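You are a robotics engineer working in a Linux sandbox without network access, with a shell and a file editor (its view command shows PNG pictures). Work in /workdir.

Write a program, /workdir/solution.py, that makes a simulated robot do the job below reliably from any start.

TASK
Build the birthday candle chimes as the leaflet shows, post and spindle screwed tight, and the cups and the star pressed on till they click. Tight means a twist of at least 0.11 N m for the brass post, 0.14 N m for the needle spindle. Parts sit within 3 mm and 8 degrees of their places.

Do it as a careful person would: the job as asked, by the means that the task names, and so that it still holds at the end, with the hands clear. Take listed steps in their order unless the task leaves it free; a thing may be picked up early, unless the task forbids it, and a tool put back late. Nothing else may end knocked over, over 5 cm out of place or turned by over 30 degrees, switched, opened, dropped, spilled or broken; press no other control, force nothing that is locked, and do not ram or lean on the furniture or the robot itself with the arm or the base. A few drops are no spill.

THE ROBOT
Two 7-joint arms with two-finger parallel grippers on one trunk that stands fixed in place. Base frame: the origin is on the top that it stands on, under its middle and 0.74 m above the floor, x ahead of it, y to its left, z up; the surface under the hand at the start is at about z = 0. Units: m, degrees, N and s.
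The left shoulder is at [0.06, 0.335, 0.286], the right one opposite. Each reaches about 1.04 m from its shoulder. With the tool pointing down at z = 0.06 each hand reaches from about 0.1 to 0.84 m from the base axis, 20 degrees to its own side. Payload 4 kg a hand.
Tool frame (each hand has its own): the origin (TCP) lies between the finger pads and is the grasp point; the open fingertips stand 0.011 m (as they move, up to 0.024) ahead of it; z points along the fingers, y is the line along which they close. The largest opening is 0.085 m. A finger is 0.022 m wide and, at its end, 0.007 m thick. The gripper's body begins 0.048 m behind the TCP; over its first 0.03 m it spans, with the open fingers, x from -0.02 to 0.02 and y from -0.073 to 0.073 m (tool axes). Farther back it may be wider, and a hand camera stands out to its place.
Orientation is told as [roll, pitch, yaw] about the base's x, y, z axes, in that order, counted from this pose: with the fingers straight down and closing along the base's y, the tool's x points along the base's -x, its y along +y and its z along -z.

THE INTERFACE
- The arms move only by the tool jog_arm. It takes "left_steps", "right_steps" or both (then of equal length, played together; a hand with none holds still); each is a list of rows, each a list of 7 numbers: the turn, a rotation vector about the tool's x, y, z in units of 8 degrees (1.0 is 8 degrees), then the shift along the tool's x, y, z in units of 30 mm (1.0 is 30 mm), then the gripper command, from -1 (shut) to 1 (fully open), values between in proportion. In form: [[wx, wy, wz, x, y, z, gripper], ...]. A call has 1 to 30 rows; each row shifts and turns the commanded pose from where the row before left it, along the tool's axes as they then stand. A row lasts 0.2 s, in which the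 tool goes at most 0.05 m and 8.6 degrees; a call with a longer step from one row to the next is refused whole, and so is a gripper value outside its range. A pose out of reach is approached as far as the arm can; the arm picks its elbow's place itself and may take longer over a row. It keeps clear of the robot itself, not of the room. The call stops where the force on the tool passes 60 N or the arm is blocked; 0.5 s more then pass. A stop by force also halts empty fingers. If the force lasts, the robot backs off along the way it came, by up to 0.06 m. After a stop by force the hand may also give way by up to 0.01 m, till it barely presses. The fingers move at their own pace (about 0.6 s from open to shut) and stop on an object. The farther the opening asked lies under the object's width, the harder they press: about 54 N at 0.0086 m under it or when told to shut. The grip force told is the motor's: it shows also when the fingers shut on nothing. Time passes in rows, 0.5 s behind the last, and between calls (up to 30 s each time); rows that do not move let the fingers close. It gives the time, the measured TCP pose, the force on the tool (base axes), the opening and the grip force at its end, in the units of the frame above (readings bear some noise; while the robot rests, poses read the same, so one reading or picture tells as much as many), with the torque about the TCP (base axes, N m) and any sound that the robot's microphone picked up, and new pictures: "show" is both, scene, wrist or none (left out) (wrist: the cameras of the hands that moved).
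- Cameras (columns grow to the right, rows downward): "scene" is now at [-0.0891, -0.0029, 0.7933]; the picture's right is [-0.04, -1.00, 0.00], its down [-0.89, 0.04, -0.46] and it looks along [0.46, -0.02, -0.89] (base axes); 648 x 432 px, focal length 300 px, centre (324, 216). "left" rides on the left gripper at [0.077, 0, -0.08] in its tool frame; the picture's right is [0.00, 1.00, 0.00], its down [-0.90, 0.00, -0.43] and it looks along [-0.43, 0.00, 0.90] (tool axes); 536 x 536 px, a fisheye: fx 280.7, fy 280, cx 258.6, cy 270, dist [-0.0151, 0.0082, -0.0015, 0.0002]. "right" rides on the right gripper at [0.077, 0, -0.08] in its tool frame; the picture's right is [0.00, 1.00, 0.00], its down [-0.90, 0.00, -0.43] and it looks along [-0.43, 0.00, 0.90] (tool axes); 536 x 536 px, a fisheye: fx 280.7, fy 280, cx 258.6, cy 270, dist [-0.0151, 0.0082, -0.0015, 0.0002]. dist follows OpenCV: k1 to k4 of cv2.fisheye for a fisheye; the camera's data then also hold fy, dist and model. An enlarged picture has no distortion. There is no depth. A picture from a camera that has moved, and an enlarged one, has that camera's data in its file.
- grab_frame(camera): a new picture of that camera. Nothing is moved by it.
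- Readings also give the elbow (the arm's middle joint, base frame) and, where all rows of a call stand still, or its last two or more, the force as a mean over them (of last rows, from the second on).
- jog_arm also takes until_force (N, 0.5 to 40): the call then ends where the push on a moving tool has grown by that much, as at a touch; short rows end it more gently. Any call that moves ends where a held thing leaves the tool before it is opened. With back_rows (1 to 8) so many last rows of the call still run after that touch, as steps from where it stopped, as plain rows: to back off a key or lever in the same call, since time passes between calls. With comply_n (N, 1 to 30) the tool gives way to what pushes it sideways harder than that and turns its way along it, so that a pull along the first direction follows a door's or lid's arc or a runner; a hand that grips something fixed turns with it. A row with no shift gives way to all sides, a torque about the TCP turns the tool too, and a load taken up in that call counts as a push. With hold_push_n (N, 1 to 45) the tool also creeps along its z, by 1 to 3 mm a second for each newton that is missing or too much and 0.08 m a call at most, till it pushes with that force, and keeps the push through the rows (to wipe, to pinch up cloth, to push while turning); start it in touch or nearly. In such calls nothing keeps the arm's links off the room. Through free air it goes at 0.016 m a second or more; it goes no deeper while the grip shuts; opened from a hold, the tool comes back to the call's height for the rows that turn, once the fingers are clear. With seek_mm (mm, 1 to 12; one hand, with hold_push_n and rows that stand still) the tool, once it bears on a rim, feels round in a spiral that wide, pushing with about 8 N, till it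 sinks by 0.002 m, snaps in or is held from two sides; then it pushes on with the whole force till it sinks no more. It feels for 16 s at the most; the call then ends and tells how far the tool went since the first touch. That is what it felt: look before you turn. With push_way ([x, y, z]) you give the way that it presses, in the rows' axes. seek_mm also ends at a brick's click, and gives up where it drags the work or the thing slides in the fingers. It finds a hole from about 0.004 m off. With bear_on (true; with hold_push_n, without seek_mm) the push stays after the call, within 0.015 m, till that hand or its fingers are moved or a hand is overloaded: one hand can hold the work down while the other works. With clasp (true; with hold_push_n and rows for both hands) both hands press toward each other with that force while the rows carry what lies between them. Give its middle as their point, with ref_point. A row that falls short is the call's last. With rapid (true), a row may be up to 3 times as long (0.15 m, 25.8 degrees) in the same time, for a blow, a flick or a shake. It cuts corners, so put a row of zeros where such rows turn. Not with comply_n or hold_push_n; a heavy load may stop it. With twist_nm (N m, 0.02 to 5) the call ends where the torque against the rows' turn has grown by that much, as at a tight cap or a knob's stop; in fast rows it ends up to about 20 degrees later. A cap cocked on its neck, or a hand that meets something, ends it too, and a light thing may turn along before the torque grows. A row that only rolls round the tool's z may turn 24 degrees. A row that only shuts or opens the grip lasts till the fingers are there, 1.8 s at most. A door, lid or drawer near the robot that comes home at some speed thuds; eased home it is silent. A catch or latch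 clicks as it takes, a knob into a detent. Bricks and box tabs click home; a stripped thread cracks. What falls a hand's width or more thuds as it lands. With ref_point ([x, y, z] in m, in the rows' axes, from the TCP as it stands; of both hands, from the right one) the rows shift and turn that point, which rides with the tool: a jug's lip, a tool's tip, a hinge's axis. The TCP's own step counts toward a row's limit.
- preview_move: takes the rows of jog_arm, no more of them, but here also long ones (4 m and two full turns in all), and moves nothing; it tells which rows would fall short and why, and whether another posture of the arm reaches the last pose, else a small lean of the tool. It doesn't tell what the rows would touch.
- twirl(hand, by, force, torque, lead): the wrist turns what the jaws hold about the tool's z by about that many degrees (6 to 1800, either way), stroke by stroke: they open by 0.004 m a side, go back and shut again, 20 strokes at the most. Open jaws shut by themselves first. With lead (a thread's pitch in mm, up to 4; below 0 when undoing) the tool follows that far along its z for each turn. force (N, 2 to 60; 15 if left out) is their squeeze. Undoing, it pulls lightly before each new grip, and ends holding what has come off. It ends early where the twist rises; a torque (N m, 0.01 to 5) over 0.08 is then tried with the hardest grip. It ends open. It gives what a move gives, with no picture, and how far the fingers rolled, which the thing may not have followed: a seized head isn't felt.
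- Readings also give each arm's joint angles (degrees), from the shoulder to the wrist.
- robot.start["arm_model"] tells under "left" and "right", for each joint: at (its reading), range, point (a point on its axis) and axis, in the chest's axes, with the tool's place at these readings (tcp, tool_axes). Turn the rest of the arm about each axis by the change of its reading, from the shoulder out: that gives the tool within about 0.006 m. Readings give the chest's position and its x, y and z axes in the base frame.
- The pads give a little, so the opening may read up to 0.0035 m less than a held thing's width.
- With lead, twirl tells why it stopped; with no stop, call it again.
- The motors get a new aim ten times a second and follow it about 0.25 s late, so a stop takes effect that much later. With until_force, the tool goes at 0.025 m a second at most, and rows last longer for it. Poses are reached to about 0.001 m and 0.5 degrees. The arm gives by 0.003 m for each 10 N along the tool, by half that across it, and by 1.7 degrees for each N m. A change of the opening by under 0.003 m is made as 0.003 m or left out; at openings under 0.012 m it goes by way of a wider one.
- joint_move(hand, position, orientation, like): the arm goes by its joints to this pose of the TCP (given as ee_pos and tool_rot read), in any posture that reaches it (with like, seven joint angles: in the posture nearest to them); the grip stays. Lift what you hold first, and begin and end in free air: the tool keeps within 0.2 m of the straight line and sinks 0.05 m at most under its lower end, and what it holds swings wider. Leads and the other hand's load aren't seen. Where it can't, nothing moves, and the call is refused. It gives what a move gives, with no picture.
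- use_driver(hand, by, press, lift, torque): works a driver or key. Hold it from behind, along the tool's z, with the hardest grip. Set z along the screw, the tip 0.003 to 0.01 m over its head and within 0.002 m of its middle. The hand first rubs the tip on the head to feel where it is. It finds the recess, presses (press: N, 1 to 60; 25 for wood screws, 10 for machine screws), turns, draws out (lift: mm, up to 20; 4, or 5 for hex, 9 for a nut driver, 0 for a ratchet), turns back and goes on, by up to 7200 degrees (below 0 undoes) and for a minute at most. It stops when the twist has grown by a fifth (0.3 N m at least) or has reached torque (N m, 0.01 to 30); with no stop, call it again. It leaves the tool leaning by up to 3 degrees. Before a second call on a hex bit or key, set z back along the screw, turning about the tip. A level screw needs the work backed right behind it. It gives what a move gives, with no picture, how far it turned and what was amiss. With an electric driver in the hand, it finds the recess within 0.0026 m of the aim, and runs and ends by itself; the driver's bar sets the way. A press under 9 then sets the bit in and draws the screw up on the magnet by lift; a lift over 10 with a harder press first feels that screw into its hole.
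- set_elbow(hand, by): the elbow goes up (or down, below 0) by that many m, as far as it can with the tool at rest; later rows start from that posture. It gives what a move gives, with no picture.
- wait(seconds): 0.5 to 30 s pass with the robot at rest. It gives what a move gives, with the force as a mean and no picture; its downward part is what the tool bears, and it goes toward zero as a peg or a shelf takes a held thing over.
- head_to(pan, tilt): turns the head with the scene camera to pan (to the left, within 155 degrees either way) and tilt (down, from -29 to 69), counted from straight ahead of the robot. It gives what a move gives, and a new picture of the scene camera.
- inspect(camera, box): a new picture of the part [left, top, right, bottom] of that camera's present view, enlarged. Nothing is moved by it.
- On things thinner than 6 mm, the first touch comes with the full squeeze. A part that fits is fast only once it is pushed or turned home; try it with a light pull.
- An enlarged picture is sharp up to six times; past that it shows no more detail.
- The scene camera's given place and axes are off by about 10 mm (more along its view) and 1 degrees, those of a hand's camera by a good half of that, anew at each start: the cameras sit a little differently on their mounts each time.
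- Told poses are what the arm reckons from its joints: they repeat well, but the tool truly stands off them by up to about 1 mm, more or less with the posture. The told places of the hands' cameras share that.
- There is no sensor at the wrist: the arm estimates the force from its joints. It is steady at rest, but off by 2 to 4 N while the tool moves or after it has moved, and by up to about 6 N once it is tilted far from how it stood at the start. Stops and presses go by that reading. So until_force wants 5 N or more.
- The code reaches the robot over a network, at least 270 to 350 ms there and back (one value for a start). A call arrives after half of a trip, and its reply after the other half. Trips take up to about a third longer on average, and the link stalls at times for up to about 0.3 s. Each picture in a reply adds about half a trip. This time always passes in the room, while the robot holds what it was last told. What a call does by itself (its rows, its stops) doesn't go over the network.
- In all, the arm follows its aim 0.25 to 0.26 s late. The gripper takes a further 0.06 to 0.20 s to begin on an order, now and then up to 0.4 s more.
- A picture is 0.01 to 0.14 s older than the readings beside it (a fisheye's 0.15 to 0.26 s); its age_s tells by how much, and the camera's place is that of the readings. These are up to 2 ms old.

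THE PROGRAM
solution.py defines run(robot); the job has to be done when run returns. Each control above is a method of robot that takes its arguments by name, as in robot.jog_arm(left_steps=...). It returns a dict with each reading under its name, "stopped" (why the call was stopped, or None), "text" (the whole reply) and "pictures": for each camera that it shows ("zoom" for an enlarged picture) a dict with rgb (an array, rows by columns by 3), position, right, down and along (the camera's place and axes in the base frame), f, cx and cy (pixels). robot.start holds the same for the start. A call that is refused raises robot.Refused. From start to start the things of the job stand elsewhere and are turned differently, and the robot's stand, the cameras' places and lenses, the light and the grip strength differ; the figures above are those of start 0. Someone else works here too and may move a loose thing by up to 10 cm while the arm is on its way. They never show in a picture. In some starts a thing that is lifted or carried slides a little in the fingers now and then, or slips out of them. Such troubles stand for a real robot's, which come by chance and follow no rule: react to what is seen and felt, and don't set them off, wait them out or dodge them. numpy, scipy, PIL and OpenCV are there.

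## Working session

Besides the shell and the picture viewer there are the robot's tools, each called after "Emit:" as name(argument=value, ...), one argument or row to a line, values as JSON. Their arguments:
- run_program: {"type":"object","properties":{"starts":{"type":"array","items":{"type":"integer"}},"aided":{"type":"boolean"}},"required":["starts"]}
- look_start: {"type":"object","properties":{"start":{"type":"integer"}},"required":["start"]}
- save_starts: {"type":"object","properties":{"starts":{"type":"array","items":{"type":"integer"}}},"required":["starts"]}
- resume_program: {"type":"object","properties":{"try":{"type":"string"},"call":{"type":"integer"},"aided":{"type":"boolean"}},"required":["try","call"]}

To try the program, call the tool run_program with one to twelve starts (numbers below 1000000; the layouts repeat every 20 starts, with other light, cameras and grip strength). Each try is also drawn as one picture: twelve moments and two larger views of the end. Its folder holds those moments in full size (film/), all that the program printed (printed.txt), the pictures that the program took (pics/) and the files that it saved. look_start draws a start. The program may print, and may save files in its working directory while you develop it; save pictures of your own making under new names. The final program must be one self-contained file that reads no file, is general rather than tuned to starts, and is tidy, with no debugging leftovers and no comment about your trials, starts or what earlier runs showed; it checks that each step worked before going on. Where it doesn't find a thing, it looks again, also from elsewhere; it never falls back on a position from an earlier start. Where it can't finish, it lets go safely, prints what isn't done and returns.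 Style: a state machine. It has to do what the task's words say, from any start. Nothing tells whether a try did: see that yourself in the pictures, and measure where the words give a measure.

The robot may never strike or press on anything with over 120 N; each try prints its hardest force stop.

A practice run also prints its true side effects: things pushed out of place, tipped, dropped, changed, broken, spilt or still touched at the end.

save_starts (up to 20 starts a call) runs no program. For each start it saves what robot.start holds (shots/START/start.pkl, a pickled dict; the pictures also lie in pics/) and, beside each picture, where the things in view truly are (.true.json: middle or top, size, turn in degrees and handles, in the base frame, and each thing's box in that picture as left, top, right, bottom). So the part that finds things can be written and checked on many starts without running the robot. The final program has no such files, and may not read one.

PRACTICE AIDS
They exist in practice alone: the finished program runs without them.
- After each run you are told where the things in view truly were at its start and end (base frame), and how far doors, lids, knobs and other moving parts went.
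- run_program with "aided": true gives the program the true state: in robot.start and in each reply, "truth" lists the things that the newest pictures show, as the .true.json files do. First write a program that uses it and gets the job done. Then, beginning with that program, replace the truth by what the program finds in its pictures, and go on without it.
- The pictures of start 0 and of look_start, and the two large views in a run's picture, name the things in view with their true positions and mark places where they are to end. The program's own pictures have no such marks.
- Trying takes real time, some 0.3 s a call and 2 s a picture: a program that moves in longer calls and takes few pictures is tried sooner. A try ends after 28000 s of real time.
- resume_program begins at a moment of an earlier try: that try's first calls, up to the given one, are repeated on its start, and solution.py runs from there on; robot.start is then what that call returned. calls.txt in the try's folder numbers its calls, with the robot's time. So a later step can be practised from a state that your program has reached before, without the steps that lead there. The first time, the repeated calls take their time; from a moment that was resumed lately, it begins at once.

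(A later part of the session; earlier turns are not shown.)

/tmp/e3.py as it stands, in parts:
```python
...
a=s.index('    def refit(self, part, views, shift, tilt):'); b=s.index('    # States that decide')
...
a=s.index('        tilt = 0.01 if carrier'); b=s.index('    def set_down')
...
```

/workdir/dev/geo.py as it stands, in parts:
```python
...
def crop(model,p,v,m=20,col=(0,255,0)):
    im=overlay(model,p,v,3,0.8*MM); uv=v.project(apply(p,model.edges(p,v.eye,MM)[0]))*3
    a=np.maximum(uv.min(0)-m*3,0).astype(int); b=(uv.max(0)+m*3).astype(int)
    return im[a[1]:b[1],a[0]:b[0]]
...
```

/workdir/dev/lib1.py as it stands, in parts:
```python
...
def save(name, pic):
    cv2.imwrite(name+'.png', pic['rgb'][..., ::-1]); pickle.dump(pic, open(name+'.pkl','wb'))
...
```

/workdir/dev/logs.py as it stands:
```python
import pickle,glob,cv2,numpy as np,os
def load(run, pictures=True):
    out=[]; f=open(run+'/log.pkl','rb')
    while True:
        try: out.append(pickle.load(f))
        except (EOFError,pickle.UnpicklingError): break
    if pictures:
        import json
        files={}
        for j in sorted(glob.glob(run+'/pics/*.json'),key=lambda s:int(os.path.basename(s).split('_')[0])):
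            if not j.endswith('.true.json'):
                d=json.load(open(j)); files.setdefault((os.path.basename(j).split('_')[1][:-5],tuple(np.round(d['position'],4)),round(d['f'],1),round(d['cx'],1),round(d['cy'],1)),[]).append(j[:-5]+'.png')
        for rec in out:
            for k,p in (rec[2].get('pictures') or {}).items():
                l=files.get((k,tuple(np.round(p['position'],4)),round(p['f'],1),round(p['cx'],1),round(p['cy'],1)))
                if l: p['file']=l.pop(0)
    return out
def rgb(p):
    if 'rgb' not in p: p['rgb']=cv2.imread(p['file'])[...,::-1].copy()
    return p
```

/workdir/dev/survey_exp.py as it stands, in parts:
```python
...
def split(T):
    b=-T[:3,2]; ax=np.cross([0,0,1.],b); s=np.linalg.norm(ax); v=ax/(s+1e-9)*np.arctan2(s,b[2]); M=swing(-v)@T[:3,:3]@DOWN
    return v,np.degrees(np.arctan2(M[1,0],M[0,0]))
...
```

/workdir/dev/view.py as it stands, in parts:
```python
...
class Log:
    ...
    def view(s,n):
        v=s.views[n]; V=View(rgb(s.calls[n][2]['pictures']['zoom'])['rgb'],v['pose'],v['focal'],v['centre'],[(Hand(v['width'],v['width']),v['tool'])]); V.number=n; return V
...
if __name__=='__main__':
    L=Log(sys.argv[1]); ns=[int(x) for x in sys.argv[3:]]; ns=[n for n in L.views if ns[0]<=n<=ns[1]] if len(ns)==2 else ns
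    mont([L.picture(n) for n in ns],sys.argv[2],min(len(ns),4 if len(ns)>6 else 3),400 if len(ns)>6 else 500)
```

```bash
cd /workdir; export OMP_NUM_THREADS=1; python3 dev/calls.py 021_start32 562 583 t | cut -c1-330 | grep -v "^ *$"; grep -n "" runs/021_start37/trace.txt | sed -n 116,130p | cut -c1-150;  python3 dev/calls.py 021_start37 611 628 | cut -c1-330
```

```text
562 inspect r 
     4.72 times; it has an f, cx and cy of its own
563 preview r 11r d=[-255.2 254.9 -117.3] w=[0.0 0.1 104.9] g29.1 every row is in reach
     every row is in reach
564 jog_arm r 21r d=[-243.0 266.0 -117.3] w=[0.0 0.1 104.9] g29.1  t1100 p=[242.0 -710.8 359.9] r=[-0.3 0.1 -179.9] F=[-2.3 1.1 -3.3] Tz=0.09 w29.7/0
565 preview l 12r d=[535.1 1054.7 353.1] w=[-1.8 3.0 62.6] g30.5 every row is in reach
     every row is in reach
566 preview l 12r d=[404.0 693.6 220.5] w=[0.1 -0.0 48.9] g30.5 every row is in reach
     every row is in reach
567 jog_arm l 1r d=[0.0 0.0 0.0] w=[0.0 0.0 0.0] g45.0  t1102 p=[240.4 710.1 360.3] r=[0.1 0.0 179.7] F=[1.1 -0.2 -1.0] Tz=-0.08 w44.9/0
568 preview l 12r d=[534.9 1052.7 318.3] w=[-1.8 3.0 62.5] g45.0 every row is in reach
     every row is in reach
569 jog_arm l 30r d=[590.5 882.3 235.2] w=[-1.7 2.6 56.2] g45.0  t1109 p=[318.1 -207.8 147.3] r=[0.4 3.2 123.6] F=[1.7 0.7 -1.0] Tz=-0.08 w44.9/0
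570 jog_arm l 7r d=[-15.8 149.0 84.9] w=[-0.0 0.4 6.2] g45.0  t1111 p=[186.3 -276.1 62.0] r=[0.2 3.5 117.5] F=[0.4 -0.4 -0.7] Tz=-0.06 w44.9/0
571 jog_arm l 1r d=[-2.4 2.6 -0.4] w=[0.2 0.2 0.3] g45.0  t1112 p=[182.4 -275.1 61.6] r=[-0.2 3.8 117.1] F=[1.3 0.2 -1.3] Tz=-0.14 w44.9/0
572 inspect l 
     3.97 times; it has an f, cx and cy of its own
573 jog_arm l 15r d=[5.0 -0.4 35.5] w=[1.3 -3.9 0.0] g45.0 {until_force: 8} t1117 p=[186.1 -279.0 26.6] r=[-1.6 0.2 117.1] F=[-0.3 -0.9 -0.1] Tz=-0.01 w44.9/0
574 jog_arm l 1r d=[0.0 0.0 0.0] w=[0.0 0.0 0.0] g32.5  t1118 p=[186.1 -279.1 27.0] r=[-1.6 0.2 117.1] F=[-0.1 -0.9 -0.2] Tz=-0.01 w36.0/17
575 jog_arm l 5r d=[0.1 -0.8 -30.0] w=[0.0 0.0 -0.0] g32.5  t1120 p=[186.3 -278.9 57.3] r=[-1.5 0.2 117.1] F=[0.0 0.6 -0.8] Tz=-0.14 w36.0/16
576 preview l 13r d=[-159.8 -283.6 -182.8] w=[-1.5 -0.3 -11.0] g32.5 left hand would fall short: row 1 (row 1: the arm would meet the other arm; short by 0.044 m and 0.0 degrees; another posture of the arm reaches the last pose)
577 preview l 13r d=[-211.1 -236.0 -182.8] w=[-1.5 0.0 19.0] g32.5 left hand would fall short: row 1 (row 1: the arm would meet the other arm; short by 0.044 m and 0.0 degrees; another posture of the arm reaches the last pose)
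578 preview l 13r d=[41.4 -305.0 -182.8] w=[-0.7 -1.1 -101.0] g32.5 left hand would fall short: row 1 (row 1: the arm would meet the other arm; short by 0.044 m and 0.0 degrees; another posture of the arm reaches the last pose)
579 preview l 13r d=[-243.8 -176.1 -182.8] w=[-1.4 0.4 49.0] g32.5 left hand would fall short: row 1 (row 1: the arm would meet the other arm; short by 0.044 m and 0.0 degrees; another posture of the arm reaches the last pose)
580 jog_arm l 13r d=[1.2 -9.0 -342.6] w=[0.0 -0.0 -0.0] g32.5  t1124 p=[186.4 -279.3 214.2] r=[-1.6 0.2 117.1] F=[0.5 -1.1 -1.4] Tz=-0.09 w36.0/17
581 wait r {seconds: 1} t1126 p=[242.0 -710.9 359.8] r=[-0.3 0.1 -179.8] F=[-2.1 1.1 -3.4] Tz=0.09 w29.7/0
582 jog_arm l 4r d=[0.1 -0.8 -30.0] w=[0.0 0.0 -0.0] g32.5  t1127 p=[186.5 -279.4 213.7] r=[-1.6 0.2 117.1] F=[0.7 -1.0 -1.4] Tz=-0.1 w36.0/16
583 wait r {seconds: 1} t1129 p=[242.0 -710.9 359.8] r=[-0.3 0.1 -179.8] F=[-2.4 1.1 -3.3] Tz=0.1 w29.7/0
116: 1188 #606 r choose   bell     cpu 0.0  -> FIND
117: 1188 #606 r find     bell     cpu 2.1 bel0.86 bel0.89 bel0.89 bel0.80 bel0.88 bel0.88 bel0.80 -> PLAN
118: 1193 #611 r plan     bell     cpu 2.2 cost 4.6 -> APPROACH
119: 1228 #624 r approach bell     cpu 0.9 bel0.46 bel0.45 bel0.41 bel0.06 -> TROUBLE the bell is no longer there
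120: 1234 #628 r recover  bell     cpu 0.1  -> CHOOSE
121: 1239 #630 r choose   bell     cpu 0.0  -> FIND
122: 1239 #630 r find     bell     cpu 1.7 bel0.89 bel0.88 bel0.88 bel0.79 bel0.88 bel0.88 bel0.79 -> PLAN
123: 1243 #635 r plan     bell     cpu 1.0 cost 2.3 -> APPROACH
124: 1243 #637 r approach bell     cpu 0.9 bel0.61 bel0.60 bel0.53 bel0.75 -> PICK
125: 1253 #640 r pick     bell     cpu 0.0  -> CARRY
126: 1261 #643 r carry    bell     cpu 0.8 bas0.63 -> INSERT
127: 1268 #646 r insert   bell     cpu 0.5 bel0.72 bel0.72 bra0.74 -> CHECK
128: 1282 #653 r check    bell     cpu 0.2 bel0.81 -> CHOOSE
129: 1282 #654 r choose   bell     cpu 0.0  -> FIND
130: 1282 #654 r find     bell     cpu 2.1 bel0.83 bel0.07 bel0.07 bel0.05 bel0.84 bel0.84 bel0.79 -> PLAN
611 inspect r 
612 preview r 11r d=[214.3 137.8 -122.9] w=[0.0 0.1 -120.0] g30.6 every row is in reach
613 jog_arm r 21r d=[206.5 148.6 -122.9] w=[0.0 0.1 -120.0] g30.6  t1203 p=[239.3 -709.1 360.2] r=[0.1 0.2 179.8] F=[-0.2 1.9 0.1] Tz=-0.18 w30.4/0
614 jog_arm l 3r d=[-0.0 0.1 -40.6] w=[0.0 -0.0 0.0] g31.0  t1205 p=[239.0 710.3 400.1] r=[0.0 0.0 -179.9] F=[0.4 0.0 -1.5] Tz=-0.2 w30.8/0
615 joint_m l {position: [0.33 0.01 0.4] orientation: [0.0 0.0 130.0] like: [50.0 15.0 0.0 75.0 0.0 90.0 0.0]} t1212 p=[329.7 13.2 400.2] r=[-0.1 -0.2 130.2] F=[1.8 0.1 -0.4] Tz=-0.02 w30.8/0
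616 preview l 12r d=[322.5 241.4 410.0] w=[-5.2 9.9 56.4] g31.0 left hand would fall short: row 10 11 12 (row 10: the arm would meet the other arm; short by 0.048 m and 5.0 degrees; another posture of the arm reaches the last pose)
617 preview l 12r d=[253.9 343.3 396.7] w=[-1.0 12.1 26.6] g31.0 left hand would fall short: row 9 10 11 12 (row 9: the arm would meet the other arm; short by 0.011 m and 1.0 degrees; no clear posture reaches the last pose from here; it does with the tool turned by [-13.0 8.0 -3.0] degrees about the base axes)
618 preview l 11r d=[-450.8 -649.0 41.6] w=[-0.2 0.1 -49.8] g31.0 every row is in reach
619 jog_arm l 21r d=[-436.5 -658.5 41.6] w=[-0.2 0.1 -49.8] g31.0  t1219 p=[242.8 710.6 357.1] r=[0.3 -0.1 179.6] F=[1.0 -1.2 -1.0] Tz=-0.02 w30.8/0
620 jog_arm l 1r d=[-2.8 0.6 -2.9] w=[0.3 0.1 -0.4] g31.0  t1220 p=[240.2 709.5 359.8] r=[-0.2 -0.1 -179.9] F=[-0.2 -0.3 -2.1] Tz=-0.12 w30.8/0
621 jog_arm r 3r d=[0.1 0.1 -39.8] w=[-0.0 -0.0 0.0] g30.6  t1221 p=[239.8 -709.0 401.1] r=[0.2 0.2 179.7] F=[0.4 0.5 0.6] Tz=-0.12 w30.4/0
622 joint_m r {position: [0.33 -0.66 0.4] orientation: [0.0 0.0 130.0] like: [-50.0 15.0 0.0 75.0 0.0 90.0 0.0]} t1228 p=[329.3 -657.2 400.0] r=[-0.1 0.2 130.0] F=[0.3 1.2 0.9] Tz=-0.01 w30.4/0
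623 preview r 12r d=[-172.2 73.6 407.6] w=[12.2 -30.5 41.0] g30.6 every row is in reach
624 preview r 12r d=[13.9 -672.2 168.3] w=[-21.0 -14.9 -110.1] g30.6 every row is in reach
625 jog_arm r 1r d=[0.0 0.0 0.0] w=[0.0 0.0 0.0] g45.0  t1230 p=[329.5 -657.0 399.9] r=[-0.1 0.2 130.1] F=[0.3 1.1 1.0] Tz=-0.02 w45.6/0
626 preview r 12r d=[-167.6 82.7 378.1] w=[12.2 -30.5 41.1] g45.0 every row is in reach
627 jog_arm r 14r d=[-167.6 82.7 378.1] w=[12.2 -30.5 41.1] g45.0  t1234 p=[170.1 -427.2 57.6] r=[-0.8 -33.7 89.1] F=[-0.4 1.2 0.4] Tz=-0.03 w45.6/0
628 inspect r 
```

View /workdir/runs/021_start37/film.png

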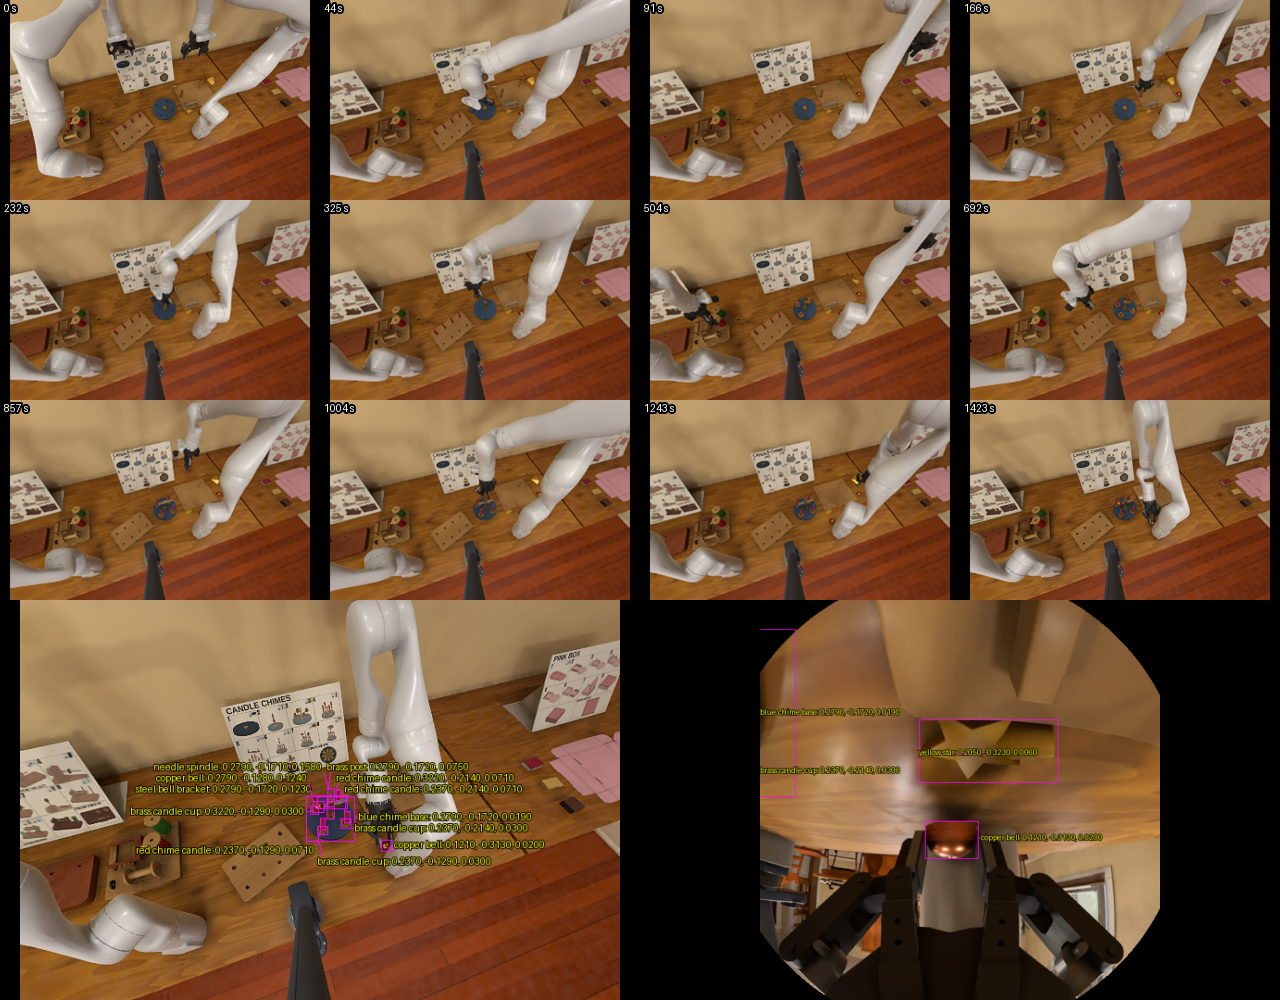

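```bash
cd /workdir; export OMP_NUM_THREADS=1; python3 dev/calls.py 021_start37 654 740 | grep -v "inspect\|wait" | sed 's/jog_arm//; s/left hand would fall short//; s/right hand would fall short//' | cut -c1-250 | head -48; cat > dev/tr.py <<'EOF'
exec(open('/workdir/dev/view.py').read().split("if __name__")[0])
L=Log(sys.argv[1]); last=None
for n,(name,args,r) in enumerate(L.calls):
    T=sorted((tuple(np.round(np.array(t['centre'])*1e3).astype(int).tolist()),) for t in r.get('truth') or [] if sys.argv[2] in t['name'])
    for t in T:
        if last is None: last=set()
        if not any(norm(np.array(t[0])-np.array(q[0]))<2 for q in last): last.add(t); print(n,t[0],end='; ')
print()
EOF
python3 dev/tr.py 021_start37 "copper bell"; python3 dev/tr.py 021_start37 "wheel"; python3 dev/tr.py 021_start37 "star"
```

```text
655  r 9r d=[-3.9 -3.1 -224.7] w=[0.0 0.0 0.0] g44.6  t1285 p=[280.4 -127.9 400.6] r=[-0.7 -1.0 -37.5] F=[0.1 -0.2 0.8] Tz=-0.12 w44.8/0
656 joint_m r {position: [0.33 -0.66 0.4] orientation: [0.0 0.0 130.0] like: [-50.0 15.0 0.0 75.0 0.0 90.0 0.0]} t1291 p=[329.3 -656.9 399.7] r=[-0.1 -0.1 129.7] F=[0.1 0.1 0.9] Tz=-0.18 w44.8/0
657 preview r 11r d=[-189.2 -117.6 161.9] w=[-0.1 -0.0 -110.3] g44.6 every row is in reach
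658  r 21r d=[-183.1 -126.4 161.9] w=[-0.1 -0.0 -110.3] g44.6  t1297 p=[129.9 -478.1 237.6] r=[0.1 0.0 -119.4] F=[-0.1 0.4 0.9] Tz=0.0 w44.8/0
662 preview r 11r d=[-13.2 245.4 -122.2] w=[0.1 -0.0 60.6] g44.6 every row is in reach
663  r 11r d=[-13.2 245.4 -122.2] w=[0.1 -0.0 60.6] g44.6  t1304 p=[238.8 -710.3 359.9] r=[0.1 0.0 179.7] F=[-0.2 0.0 -0.1] Tz=-0.04 w44.8/0
664 preview l 12r d=[834.5 1022.9 329.7] w=[0.0 0.0 90.8] g31.0 : row 10 11 12 (row 10: the arm would meet the other arm; short by 0.055 m and 3.0 degrees; no clear posture reaches the last pose from here)
665 preview l 12r d=[353.8 1151.7 329.7] w=[0.0 0.0 45.8] g31.0 : row 10 11 12 (row 10: the arm would meet the other arm; short by 0.043 m and 1.0 degrees; no clear posture reaches the last pose from here)
666 preview l 12r d=[1100.0 802.9 329.7] w=[0.0 0.0 120.8] g31.0 : row 10 11 12 (row 10: the arm would meet the other arm; short by 0.035 m and 3.0 degrees; no clear posture reaches the last pose from here)
667 preview l 12r d=[-97.0 1031.6 329.7] w=[0.0 0.0 0.8] g31.0 : row 10 11 12 (row 10: the arm would meet the other arm; short by 0.047 m and 0.0 degrees; no clear posture reaches the last pose from here; it does with the tool turned by [-21.0 21.0 0
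668 preview l 12r d=[-103.4 1027.1 329.8] w=[-0.2 0.1 0.1] g31.0 : row 10 11 12 (row 10: the arm would meet the other arm; short by 0.047 m and 0.0 degrees; no clear posture reaches the last pose from here; it does with the tool turned by [-21.0 21.0
669 preview l 12r d=[345.0 1151.1 329.8] w=[-0.1 0.2 45.1] g31.0 : row 10 11 12 (row 10: the arm would meet the other arm; short by 0.043 m and 1.0 degrees; no clear posture reaches the last pose from here)
670 preview l 12r d=[825.9 1027.1 329.8] w=[-0.1 0.2 90.1] g31.0 : row 10 11 12 (row 10: the arm would meet the other arm; short by 0.055 m and 3.0 degrees; no clear posture reaches the last pose from here)
671 preview l 12r d=[-397.3 722.8 329.8] w=[-0.2 0.0 -44.9] g31.0 : row 10 11 12 (row 10: the arm would meet the other arm; short by 0.043 m and 1.0 degrees; no clear posture reaches the last pose from here; it does with the tool turned by [-21.0 21.
672 preview l 1r d=[-0.2 -0.5 -0.2] w=[-0.2 0.1 0.1] g31.0 every row is in reach
673  l 1r d=[-0.2 -0.5 -0.2] w=[-0.2 0.1 0.1] g31.0  t1312 p=[240.6 709.2 360.0] r=[-0.3 0.0 -179.9] F=[-0.1 0.0 -1.0] Tz=-0.11 w30.8/0
674 preview r 12r d=[-85.9 -236.5 424.9] w=[21.9 -37.3 60.3] g44.6 : row 12 (row 12: the arm would meet the robot's body; short by 0.04 m and 0.0 degrees; no clear posture reaches the last pose from here)
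675 preview r 12r d=[48.0 -393.9 354.1] w=[-0.0 -40.0 -0.3] g44.6 every row is in reach
676  r 1r d=[0.0 0.0 0.0] w=[0.0 0.0 0.0] g44.1  t1314 p=[238.7 -710.0 360.2] r=[0.2 0.0 179.8] F=[0.0 0.0 0.1] Tz=-0.07 w44.8/0
677 preview r 12r d=[51.7 -393.8 321.7] w=[0.1 -40.0 -0.3] g44.1 every row is in reach
678  r 21r d=[55.5 -393.8 320.8] w=[0.1 -40.0 -0.3] g44.1  t1319 p=[174.1 -315.9 53.4] r=[-0.2 -40.3 -179.9] F=[0.5 0.7 1.6] Tz=0.14 w44.8/0
680  r 14r d=[1.2 1.9 33.6] w=[0.1 -0.7 0.1] g44.1 {until_force: 8} t1324 p=[153.2 -318.4 27.4] r=[-0.4 -40.7 -179.8] F=[0.6 0.6 1.4] Tz=0.18 w44.8/0
681  r 1r d=[0.0 0.0 0.0] w=[0.0 0.0 0.0] g31.1  t1325 p=[153.4 -318.3 27.6] r=[0.2 -40.9 179.8] F=[0.4 0.7 1.1] Tz=0.14 w30.8/1
683  r 3r d=[-22.8 0.1 -46.4] w=[0.0 0.0 0.0] g31.1  t1329 p=[166.8 -318.1 78.0] r=[0.2 -40.7 179.8] F=[0.9 0.8 0.5] Tz=0.03 w30.8/0
684 preview r 12r d=[-101.6 61.7 -133.4] w=[-29.2 17.0 -120.1] g31.1 every row is in reach
685  r 23r d=[-104.8 60.1 -133.5] w=[-29.2 17.0 -120.1] g31.1  t1335 p=[178.7 -389.7 237.1] r=[0.1 0.2 -59.9] F=[0.3 0.8 0.4] Tz=-0.06 w30.8/0
689 preview r 11r d=[-212.2 221.5 -123.5] w=[-0.1 -0.2 120.1] g31.1 every row is in reach
690  r 21r d=[-200.1 232.0 -123.4] w=[-0.1 -0.2 120.1] g31.1  t1344 p=[239.5 -711.7 360.3] r=[-0.1 -0.2 -180.0] F=[0.4 0.1 1.3] Tz=-0.11 w30.8/0
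691 preview l 12r d=[463.1 1149.7 314.6] w=[1.4 -3.0 54.5] g31.0 : row 10 11 12 (row 10: the arm would meet the other arm; short by 0.055 m and 1.0 degrees; no clear posture reaches the last pose from here)
692 preview l 12r d=[782.7 1048.8 314.5] w=[0.5 -3.1 84.5] g31.0 : row 10 11 12 (row 10: the arm would meet the other arm; short by 0.06 m and 3.0 degrees; no clear posture reaches the last pose from here)
693 preview l 12r d=[136.9 1131.9 314.6] w=[2.2 -2.6 24.5] g31.0 : row 10 11 12 (row 10: the arm would meet the other arm; short by 0.046 m and 1.0 degrees; no clear posture reaches the last pose from here)
694 preview l 12r d=[1061.3 840.6 314.5] w=[-0.3 -2.9 114.5] g31.0 : row 10 11 12 (row 10: the arm would meet the other arm; short by 0.045 m and 3.0 degrees; no clear posture reaches the last pose from here)
695 preview l 12r d=[-108.1 1027.5 329.4] w=[-0.3 0.0 0.1] g31.0 : row 10 11 12 (row 10: the arm would meet the other arm; short by 0.052 m and 0.0 degrees; no clear posture reaches the last pose from here; it does with the tool turned by [0.0 30.0 0
696 preview l 12r d=[340.6 1154.0 329.4] w=[-0.3 0.1 45.1] g31.0 : row 10 11 12 (row 10: the arm would meet the other arm; short by 0.05 m and 1.0 degrees; no clear posture reaches the last pose from here)
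697 preview l 12r d=[-401.2 721.2 329.4] w=[-0.3 -0.1 -44.9] g31.0 : row 10 11 12 (row 10: the arm would meet the other arm; short by 0.05 m and 1.0 degrees; no clear posture reaches the last pose from here)
698 preview l 12r d=[823.0 1032.0 329.4] w=[-0.2 0.2 90.1] g31.0 : row 10 11 12 (row 10: the arm would meet the other arm; short by 0.063 m and 3.0 degrees; no clear posture reaches the last pose from here)
699 preview l 1r d=[-0.6 -0.8 0.0] w=[-0.3 0.0 0.1] g31.0 every row is in reach
700  l 1r d=[-0.6 -0.8 0.0] w=[-0.3 0.0 0.1] g31.0  t1352 p=[240.1 710.6 359.6] r=[0.3 -0.2 -179.9] F=[0.0 -0.4 -0.6] Tz=-0.02 w30.8/0
701 preview r 12r d=[350.9 -576.6 224.2] w=[-23.7 -31.1 -81.6] g31.1 : row 12 (row 12: the arm would meet the robot's body; short by 0.028 m and 0.0 degrees; no clear posture reaches the last pose from here)
702 preview r 12r d=[-33.0 -323.6 394.8] w=[10.2 -38.0 30.0] g31.1 every row is in reach
703  r 1r d=[0.0 0.0 0.0] w=[0.0 0.0 0.0] g44.0  t1354 p=[239.5 -711.3 360.1] r=[-0.1 -0.2 -179.9] F=[0.6 0.0 0.9] Tz=-0.07 w43.6/0
704 preview r 12r d=[-30.8 -320.4 362.7] w=[10.2 -38.0 30.1] g44.0 every row is in reach
705  r 21r d=[-30.0 -318.7 364.5] w=[10.2 -38.0 30.1] g44.0  t1360 p=[167.5 -335.3 52.5] r=[0.0 -40.0 149.7] F=[-0.6 1.3 1.2] Tz=0.09 w43.6/0
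707  r 15r d=[-2.6 0.8 34.9] w=[-1.5 2.2 0.3] g44.0 {until_force: 8} t1365 p=[146.1 -325.5 26.5] r=[1.7 -37.6 149.4] F=[0.0 0.3 1.6] Tz=0.27 w43.6/0
708  r 1r d=[0.0 0.0 0.0] w=[0.0 0.0 0.0] g31.0  t1366 p=[146.5 -325.5 27.8] r=[1.7 -37.6 149.4] F=[0.7 -0.1 5.7] Tz=0.11 w32.8/14
709  r 5r d=[-18.3 0.7 -23.8] w=[0.0 0.0 -0.0] g31.0  t1367 p=[145.9 -325.6 27.8] r=[1.6 -37.8 149.5] F=[0.7 1.3 0.9] Tz=0.09 w31.2/0 STOP stopped in row 1 (right hand): the held thing left the tool; the comma
711  r 3r d=[-20.9 0.8 -47.0] w=[-0.0 0.0 -0.0] g31.0  t1370 p=[156.5 -331.2 78.1] r=[1.6 -37.6 149.4] F=[0.2 2.4 1.0] Tz=0.18 w31.2/0
712 preview r 12r d=[12.6 19.0 -179.1] w=[-20.4 28.7 -149.9] g31.0 every row is in reach
0 (173, -405, 10); 0 (273, -609, 10); 627 (141, -327, 10); 628 (137, -318, 10); 643 (273, -608, 40); 645 (279, -127, 225); 647 (279, -127, 164); 650 (279, -128, 152); 651 (279, -128, 124); 681 (133, -318, 10); 708 (131, -318, 10); 709 (122, -312, 10); 738 (121, -312, 20); 
0 (392, -546, 53); 83 (392, -548, 53); 84 (391, -550, 53); 88 (391, -552, 53); 90 (390, -554, 53); 92 (390, -556, 53); 96 (389, -559, 53); 98 (389, -562, 53); 99 (388, -564, 53); 101 (388, -566, 53); 102 (387, -569, 53); 104 (386, -572, 53); 107 (386, -577, 53); 109 (385, -579, 53); 
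0 (209, -327, 10); 96 (207, -326, 9); 104 (205, -325, 9); 109 (205, -323, 6); 
```

```bash
cd /workdir; export OMP_NUM_THREADS=1; cat > dev/tr2.py <<'EOF'
exec(open('/workdir/dev/view.py').read().split("if __name__")[0])
L=Log(sys.argv[1]); a,b=map(int,sys.argv[2:4]); last={}
for n,(name,args,r) in enumerate(L.calls):
    if a<=n<=b and r.get('truth'):
        print(n,name[:4],int(r.get('time',0)),' '.join(f"{t['name'][-9:]}{np.round(np.array(t['centre'])*1e3).astype(int).tolist()}y{t['yaw']:.0f}".replace(' ','') for t in r['truth'] if any(k in t['name'] for k in sys.argv[4:])))
EOF
python3 dev/tr2.py 021_start37 60 125 wheel star "chime base" board bracket spindle | cut -c1-220 | head -50; sed -n 5,13p runs/021_start37/trace.txt | cut -c1-100; python3 -c "
from PIL import Image
import glob
f=sorted(glob.glob('/workdir/runs/021_start37/film/*'))
ims=[Image.open(x).crop((280,120,600,340)).resize((640,440)) for x in f[2:6]]
o=Image.new('RGB',(1280,880))
for i,m in enumerate(ims): o.paste(m,(i%2*640,i//2*440))
o.save('/tmp/a.png'); print(f[2:6], Image.open(f[2]).size)"
```

```text
60 insp 0 himebase[282,-170,19]y-84 lbracket[256,-368,39]y-89 anewheel[392,-546,53]y172 espindle[447,-283,15]y26 llowstar[209,-327,10]y175
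61 insp 0 himebase[282,-170,19]y-84 lbracket[256,-368,39]y-89 anewheel[392,-546,53]y172 espindle[447,-283,15]y26 llowstar[209,-327,10]y175
62 insp 0 himebase[282,-170,19]y-84 lbracket[256,-368,39]y-89 anewheel[392,-546,53]y172 espindle[447,-283,15]y26 llowstar[209,-327,10]y175
63 prev 0 himebase[282,-170,19]y-84 lbracket[256,-368,39]y-89 anewheel[392,-546,53]y172 espindle[447,-283,15]y26 llowstar[209,-327,10]y175
64 jog_ 110 himebase[282,-170,19]y-84 lbracket[256,-368,39]y-89 anewheel[392,-546,53]y172 espindle[447,-283,15]y26 llowstar[209,-327,10]y175
65 insp 0 himebase[282,-170,19]y-84 lbracket[256,-368,39]y-89 anewheel[392,-546,53]y172 espindle[447,-283,15]y26 llowstar[209,-327,10]y175
66 insp 0 himebase[282,-170,19]y-84 lbracket[256,-368,39]y-89 anewheel[392,-546,53]y172 espindle[447,-283,15]y26 llowstar[209,-327,10]y175
67 insp 0 himebase[282,-170,19]y-84 lbracket[256,-368,39]y-89 anewheel[392,-546,53]y172 espindle[447,-283,15]y26 llowstar[209,-327,10]y175
68 insp 0 himebase[282,-170,19]y-84 lbracket[256,-368,39]y-89 anewheel[392,-546,53]y172 espindle[447,-283,15]y26 llowstar[209,-327,10]y175
69 prev 0 himebase[282,-170,19]y-84 lbracket[256,-368,39]y-89 anewheel[392,-546,53]y172 espindle[447,-283,15]y26 llowstar[209,-327,10]y175
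70 jog_ 145 himebase[282,-170,19]y-84 lbracket[256,-368,39]y-89 anewheel[392,-546,53]y172 espindle[447,-283,15]y26 llowstar[209,-327,10]y175
71 insp 0 himebase[282,-170,19]y-84 lbracket[256,-368,39]y-89 anewheel[392,-546,53]y172 espindle[447,-283,15]y26 llowstar[209,-327,10]y175
72 insp 0 himebase[282,-170,19]y-84 lbracket[256,-368,39]y-89 anewheel[392,-546,53]y172 espindle[447,-283,15]y26 llowstar[209,-327,10]y175
73 insp 0 himebase[282,-170,19]y-84 lbracket[256,-368,39]y-89 anewheel[392,-546,53]y172 espindle[447,-283,15]y26 llowstar[209,-327,10]y175
74 prev 0 himebase[282,-170,19]y-84 lbracket[256,-368,39]y-89 anewheel[392,-546,53]y172 espindle[447,-283,15]y26 llowstar[209,-327,10]y175
75 prev 0 himebase[282,-170,19]y-84 lbracket[256,-368,39]y-89 anewheel[392,-546,53]y172 espindle[447,-283,15]y26 llowstar[209,-327,10]y175
76 jog_ 157 himebase[282,-170,19]y-84 lbracket[256,-368,39]y-89 anewheel[392,-546,53]y172 espindle[447,-283,15]y26 llowstar[209,-327,10]y175
77 prev 0 himebase[282,-170,19]y-84 lbracket[256,-368,39]y-89 anewheel[392,-546,53]y172 espindle[447,-283,15]y26 llowstar[209,-327,10]y175
78 jog_ 160 himebase[282,-170,19]y-84 lbracket[256,-368,39]y-89 anewheel[392,-546,53]y172 espindle[447,-283,15]y26 llowstar[209,-327,10]y175
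79 insp 0 himebase[282,-170,19]y-84 lbracket[256,-368,39]y-89 anewheel[392,-546,53]y172 espindle[447,-283,15]y26 llowstar[209,-327,10]y175
80 jog_ 165 himebase[282,-170,19]y-84 lbracket[256,-368,39]y-89 anewheel[392,-546,53]y172 espindle[447,-283,15]y26 llowstar[209,-327,10]y175
81 jog_ 167 himebase[282,-170,19]y-84 lbracket[256,-368,39]y-89 anewheel[392,-547,53]y172 espindle[447,-283,15]y27 llowstar[209,-327,10]y175
82 jog_ 169 himebase[282,-170,19]y-84 lbracket[256,-368,39]y-89 anewheel[392,-547,53]y172 espindle[447,-283,15]y32 llowstar[209,-327,10]y175
83 prev 0 himebase[282,-170,19]y-84 lbracket[256,-368,39]y-89 anewheel[392,-548,53]y172 espindle[447,-283,15]y34 llowstar[209,-327,10]y175
84 jog_ 173 himebase[282,-170,19]y-84 lbracket[256,-368,39]y-89 anewheel[391,-550,53]y172 espindle[447,-283,15]y52 llowstar[208,-327,10]y176
85 insp 0 himebase[282,-170,19]y-84 lbracket[256,-368,39]y-89 anewheel[391,-550,53]y172 espindle[447,-283,15]y54 llowstar[208,-327,10]y176
86 jog_ 175 himebase[282,-170,19]y-84 lbracket[256,-368,39]y-89 anewheel[391,-551,53]y173 espindle[447,-283,15]y64 llowstar[208,-327,10]y176
87 insp 0 himebase[282,-170,19]y-84 lbracket[256,-368,39]y-89 anewheel[391,-551,53]y173 espindle[447,-283,15]y66 llowstar[208,-327,10]y176
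88 insp 0 himebase[282,-170,19]y-84 lbracket[256,-368,39]y-89 anewheel[391,-552,53]y173 espindle[447,-283,15]y71 llowstar[208,-327,10]y176
89 jog_ 178 himebase[282,-170,19]y-84 lbracket[256,-368,39]y-89 anewheel[391,-553,53]y173 espindle[446,-283,15]y79 llowstar[208,-327,10]y177
90 jog_ 181 himebase[282,-170,19]y-84 lbracket[256,-368,39]y-89 anewheel[390,-554,53]y173 espindle[446,-283,15]y90 llowstar[208,-326,10]y177
91 jog_ 182 himebase[282,-170,19]y-84 lbracket[256,-368,39]y-89 anewheel[390,-555,53]y174 espindle[446,-283,15]y94 llowstar[208,-326,9]y178
92 jog_ 183 himebase[282,-170,19]y-84 lbracket[256,-368,39]y-89 anewheel[390,-556,53]y174 espindle[446,-282,15]y99 llowstar[208,-326,9]y179
93 insp 0 himebase[282,-170,19]y-84 lbracket[256,-368,39]y-89 anewheel[390,-556,53]y174 espindle[446,-282,15]y100 llowstar[208,-326,9]y179
94 jog_ 185 himebase[282,-170,19]y-84 lbracket[256,-368,39]y-89 anewheel[390,-557,53]y174 espindle[446,-282,15]y103 llowstar[208,-326,9]y179
95 prev 0 himebase[282,-170,19]y-84 lbracket[256,-368,39]y-89 anewheel[390,-557,53]y174 espindle[446,-282,15]y104 llowstar[208,-326,9]y180
96 jog_ 187 himebase[282,-170,19]y-84 lbracket[256,-368,39]y-89 anewheel[389,-559,53]y174 espindle[446,-282,15]y108 llowstar[207,-326,9]y-179
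97 insp 0 himebase[282,-170,19]y-84 lbracket[256,-368,39]y-89 anewheel[389,-559,53]y174 espindle[446,-282,15]y108 llowstar[207,-326,9]y-179
98 jog_ 192 himebase[282,-170,19]y-84 lbracket[256,-368,39]y-89 anewheel[389,-562,53]y175 espindle[445,-282,15]y114 llowstar[207,-325,9]y-177
99 jog_ 196 himebase[282,-170,19]y-84 lbracket[256,-368,39]y-89 anewheel[388,-564,53]y175 espindle[445,-282,15]y117 llowstar[207,-325,9]y-175
100 jog_ 197 himebase[282,-170,19]y-84 lbracket[256,-368,39]y-89 anewheel[388,-565,53]y176 espindle[445,-281,15]y117 llowstar[207,-325,9]y-175
101 jog_ 198 himebase[282,-170,19]y-84 lbracket[256,-368,39]y-89 anewheel[388,-566,53]y176 espindle[445,-281,15]y118 llowstar[206,-325,9]y-174
102 jog_ 203 himebase[279,-170,19]y-86 lbracket[256,-368,39]y-89 anewheel[387,-569,53]y176 espindle[444,-281,15]y120 llowstar[206,-325,9]y-172
103 jog_ 204 himebase[279,-170,19]y-86 lbracket[256,-368,39]y-89 anewheel[387,-570,53]y177 espindle[444,-281,15]y120 llowstar[206,-325,9]y-171
104 jog_ 207 himebase[279,-170,19]y-86 lbracket[256,-368,39]y-89 anewheel[386,-572,53]y177 espindle[444,-281,15]y121 llowstar[205,-325,9]y-170
105 jog_ 208 himebase[279,-170,19]y-86 lbracket[256,-368,39]y-89 anewheel[386,-573,53]y177 espindle[444,-280,15]y121 llowstar[205,-325,9]y-169
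106 jog_ 209 himebase[279,-170,19]y-86 lbracket[256,-368,39]y-89 anewheel[386,-573,53]y177 espindle[444,-280,15]y121 llowstar[205,-325,9]y-169
107 jog_ 214 himebase[279,-172,19]y-86 lbracket[256,-368,39]y-89 anewheel[386,-577,53]y178 espindle[444,-280,15]y121 llowstar[204,-325,8]y-166
108 jog_ 215 himebase[279,-172,19]y-86 lbracket[256,-368,39]y-89 anewheel[385,-578,53]y178 espindle[443,-280,15]y121 llowstar[204,-325,8]y-166
109 jog_ 219 himebase[279,-172,19]y-86 lbracket[256,-368,39]y-89 anewheel[385,-579,53]y179 espindle[496,-151,8]y112 llowstar[205,-323,6]y-161
  146 #73  r plan     post     cpu 5.8 cost 0.0 -> APPROACH
  146 #75  r approach post     cpu 1.1 pos0.77 pos0.76 pos0.69 pos0.69 pos0.82 -> PICK
  160 #79  r pick     post     cpu 0.0  -> CARRY
  169 #82  r carry    post     cpu 0.5 bas0.85 -> INSERT
  173 #85  r insert   post     cpu 0.7 pos0.85 pos0.86 bas0.81 -> CHECK
  184 #92  r check    post     cpu 0.2 pos0.85 -> CHOOSE
  184 #93  r choose   post     cpu 0.0  -> SCREW
  184 #93  r screw    post     cpu 0.7 pos0.86 -> TIGHTEN
  256 #124 r tighten  post     cpu 1.6 pos0.83 -> CHOOSE
['/workdir/runs/021_start37/film/02_91s.png', '/workdir/runs/021_start37/film/03_166s.png', '/workdir/runs/021_start37/film/04_232s.png', '/workdir/runs/021_start37/film/05_325s.png'] (640, 400)
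```

```bash
cd /workdir; export OMP_NUM_THREADS=1; python3 dev/view.py 021_start37 /tmp/a.png 57 58 59 60 72 73 443 444 445 && echo ok; python3 dev/tr2.py 021_start37 108 140 wheel star bracket spindle | cut -c1-220 | awk 'NR%4==1'
```

```text
108 jog_ 215 lbracket[256,-368,39]y-89 anewheel[385,-578,53]y178 espindle[443,-280,15]y121 llowstar[204,-325,8]y-166
112 jog_ 226 lbracket[256,-368,39]y-89 anewheel[385,-579,53]y179 espindle[496,-151,8]y112 llowstar[205,-323,6]y-161
116 jog_ 234 lbracket[256,-368,39]y-89 anewheel[385,-579,53]y179 espindle[496,-151,8]y112 llowstar[205,-323,6]y-161
120 jog_ 246 lbracket[256,-368,39]y-89 anewheel[385,-579,53]y179 espindle[496,-151,8]y112 llowstar[205,-323,6]y-161
124 jog_ 255 lbracket[256,-368,39]y-89 anewheel[385,-579,53]y179 espindle[496,-151,8]y112 llowstar[205,-323,6]y-161
128 jog_ 272 lbracket[256,-368,39]y-89 anewheel[385,-579,53]y179 espindle[496,-151,8]y112 llowstar[205,-323,6]y-161
132 jog_ 278 lbracket[256,-368,39]y-89 anewheel[385,-579,53]y179 espindle[496,-151,8]y112 llowstar[205,-323,6]y-161
136 jog_ 284 lbracket[256,-368,39]y-89 anewheel[385,-579,53]y179 espindle[496,-151,8]y112 llowstar[205,-323,6]y-161
140 jog_ 288 lbracket[256,-368,39]y-89 anewheel[385,-579,53]y179 espindle[496,-151,8]y112 llowstar[205,-323,6]y-161Traceback (most recent call last):
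  File "/workdir/dev/view.py", line 38, in <module>
    mont([L.picture(n) for n in ns],sys.argv[2],min(len(ns),4 if len(ns)>6 else 3),400 if len(ns)>6 else 500)
          ~~~~~~~~~^^^
  File "/workdir/dev/view.py", line 31, in picture
    v=s.view(n); im=v.rgb[...,::-1].copy(); best={}
  File "/workdir/dev/view.py", line 14, in view
    v=s.views[n]; V=View(rgb(s.calls[n][2]['pictures']['zoom'])['rgb'],v['pose'],v['focal'],v['centre'],[(Hand(v['width'],v['width']),v['tool'])]); V.number=n; return V
      ~~~~~~~^^^
KeyError: 57
```

```bash
cd /workdir; export OMP_NUM_THREADS=1; python3 dev/view.py 021_start37 /tmp/a.png 59 60 61 62 71 444 && echo ok
```

```text
Traceback (most recent call last):
  File "/workdir/dev/view.py", line 38, in <module>
    mont([L.picture(n) for n in ns],sys.argv[2],min(len(ns),4 if len(ns)>6 else 3),400 if len(ns)>6 else 500)
          ~~~~~~~~~^^^
  File "/workdir/dev/view.py", line 31, in picture
    v=s.view(n); im=v.rgb[...,::-1].copy(); best={}
  File "/workdir/dev/view.py", line 14, in view
    v=s.views[n]; V=View(rgb(s.calls[n][2]['pictures']['zoom'])['rgb'],v['pose'],v['focal'],v['centre'],[(Hand(v['width'],v['width']),v['tool'])]); V.number=n; return V
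      ~~~~~~~^^^
KeyError: 444
```

```bash
cd /workdir; export OMP_NUM_THREADS=1; python3 dev/view.py 021_start37 /tmp/a.png 59 60 61 62 71 445 && echo ok
```

```text
Traceback (most recent call last):
  File "/workdir/dev/view.py", line 38, in <module>
    mont([L.picture(n) for n in ns],sys.argv[2],min(len(ns),4 if len(ns)>6 else 3),400 if len(ns)>6 else 500)
          ~~~~~~~~~^^^
  File "/workdir/dev/view.py", line 31, in picture
    v=s.view(n); im=v.rgb[...,::-1].copy(); best={}
  File "/workdir/dev/view.py", line 14, in view
    v=s.views[n]; V=View(rgb(s.calls[n][2]['pictures']['zoom'])['rgb'],v['pose'],v['focal'],v['centre'],[(Hand(v['width'],v['width']),v['tool'])]); V.number=n; return V
      ~~~~~~~^^^
KeyError: 445
```

```bash
cd /workdir; export OMP_NUM_THREADS=1; sed -i 's/L=Log(sys.argv\[1\]); ns=\[int(x) for x in sys.argv\[3:\]\]; /L=Log(sys.argv[1]); ns=[int(x) for x in sys.argv[3:]]; ns=ns if len(ns)==2 else [min(L.views,key=lambda v:abs(v-n)) for n in ns]; /' dev/view.py; python3 dev/view.py 021_start37 /tmp/a.png 59 60 61 62 71 445 && echo ok
```

```text
ok
```

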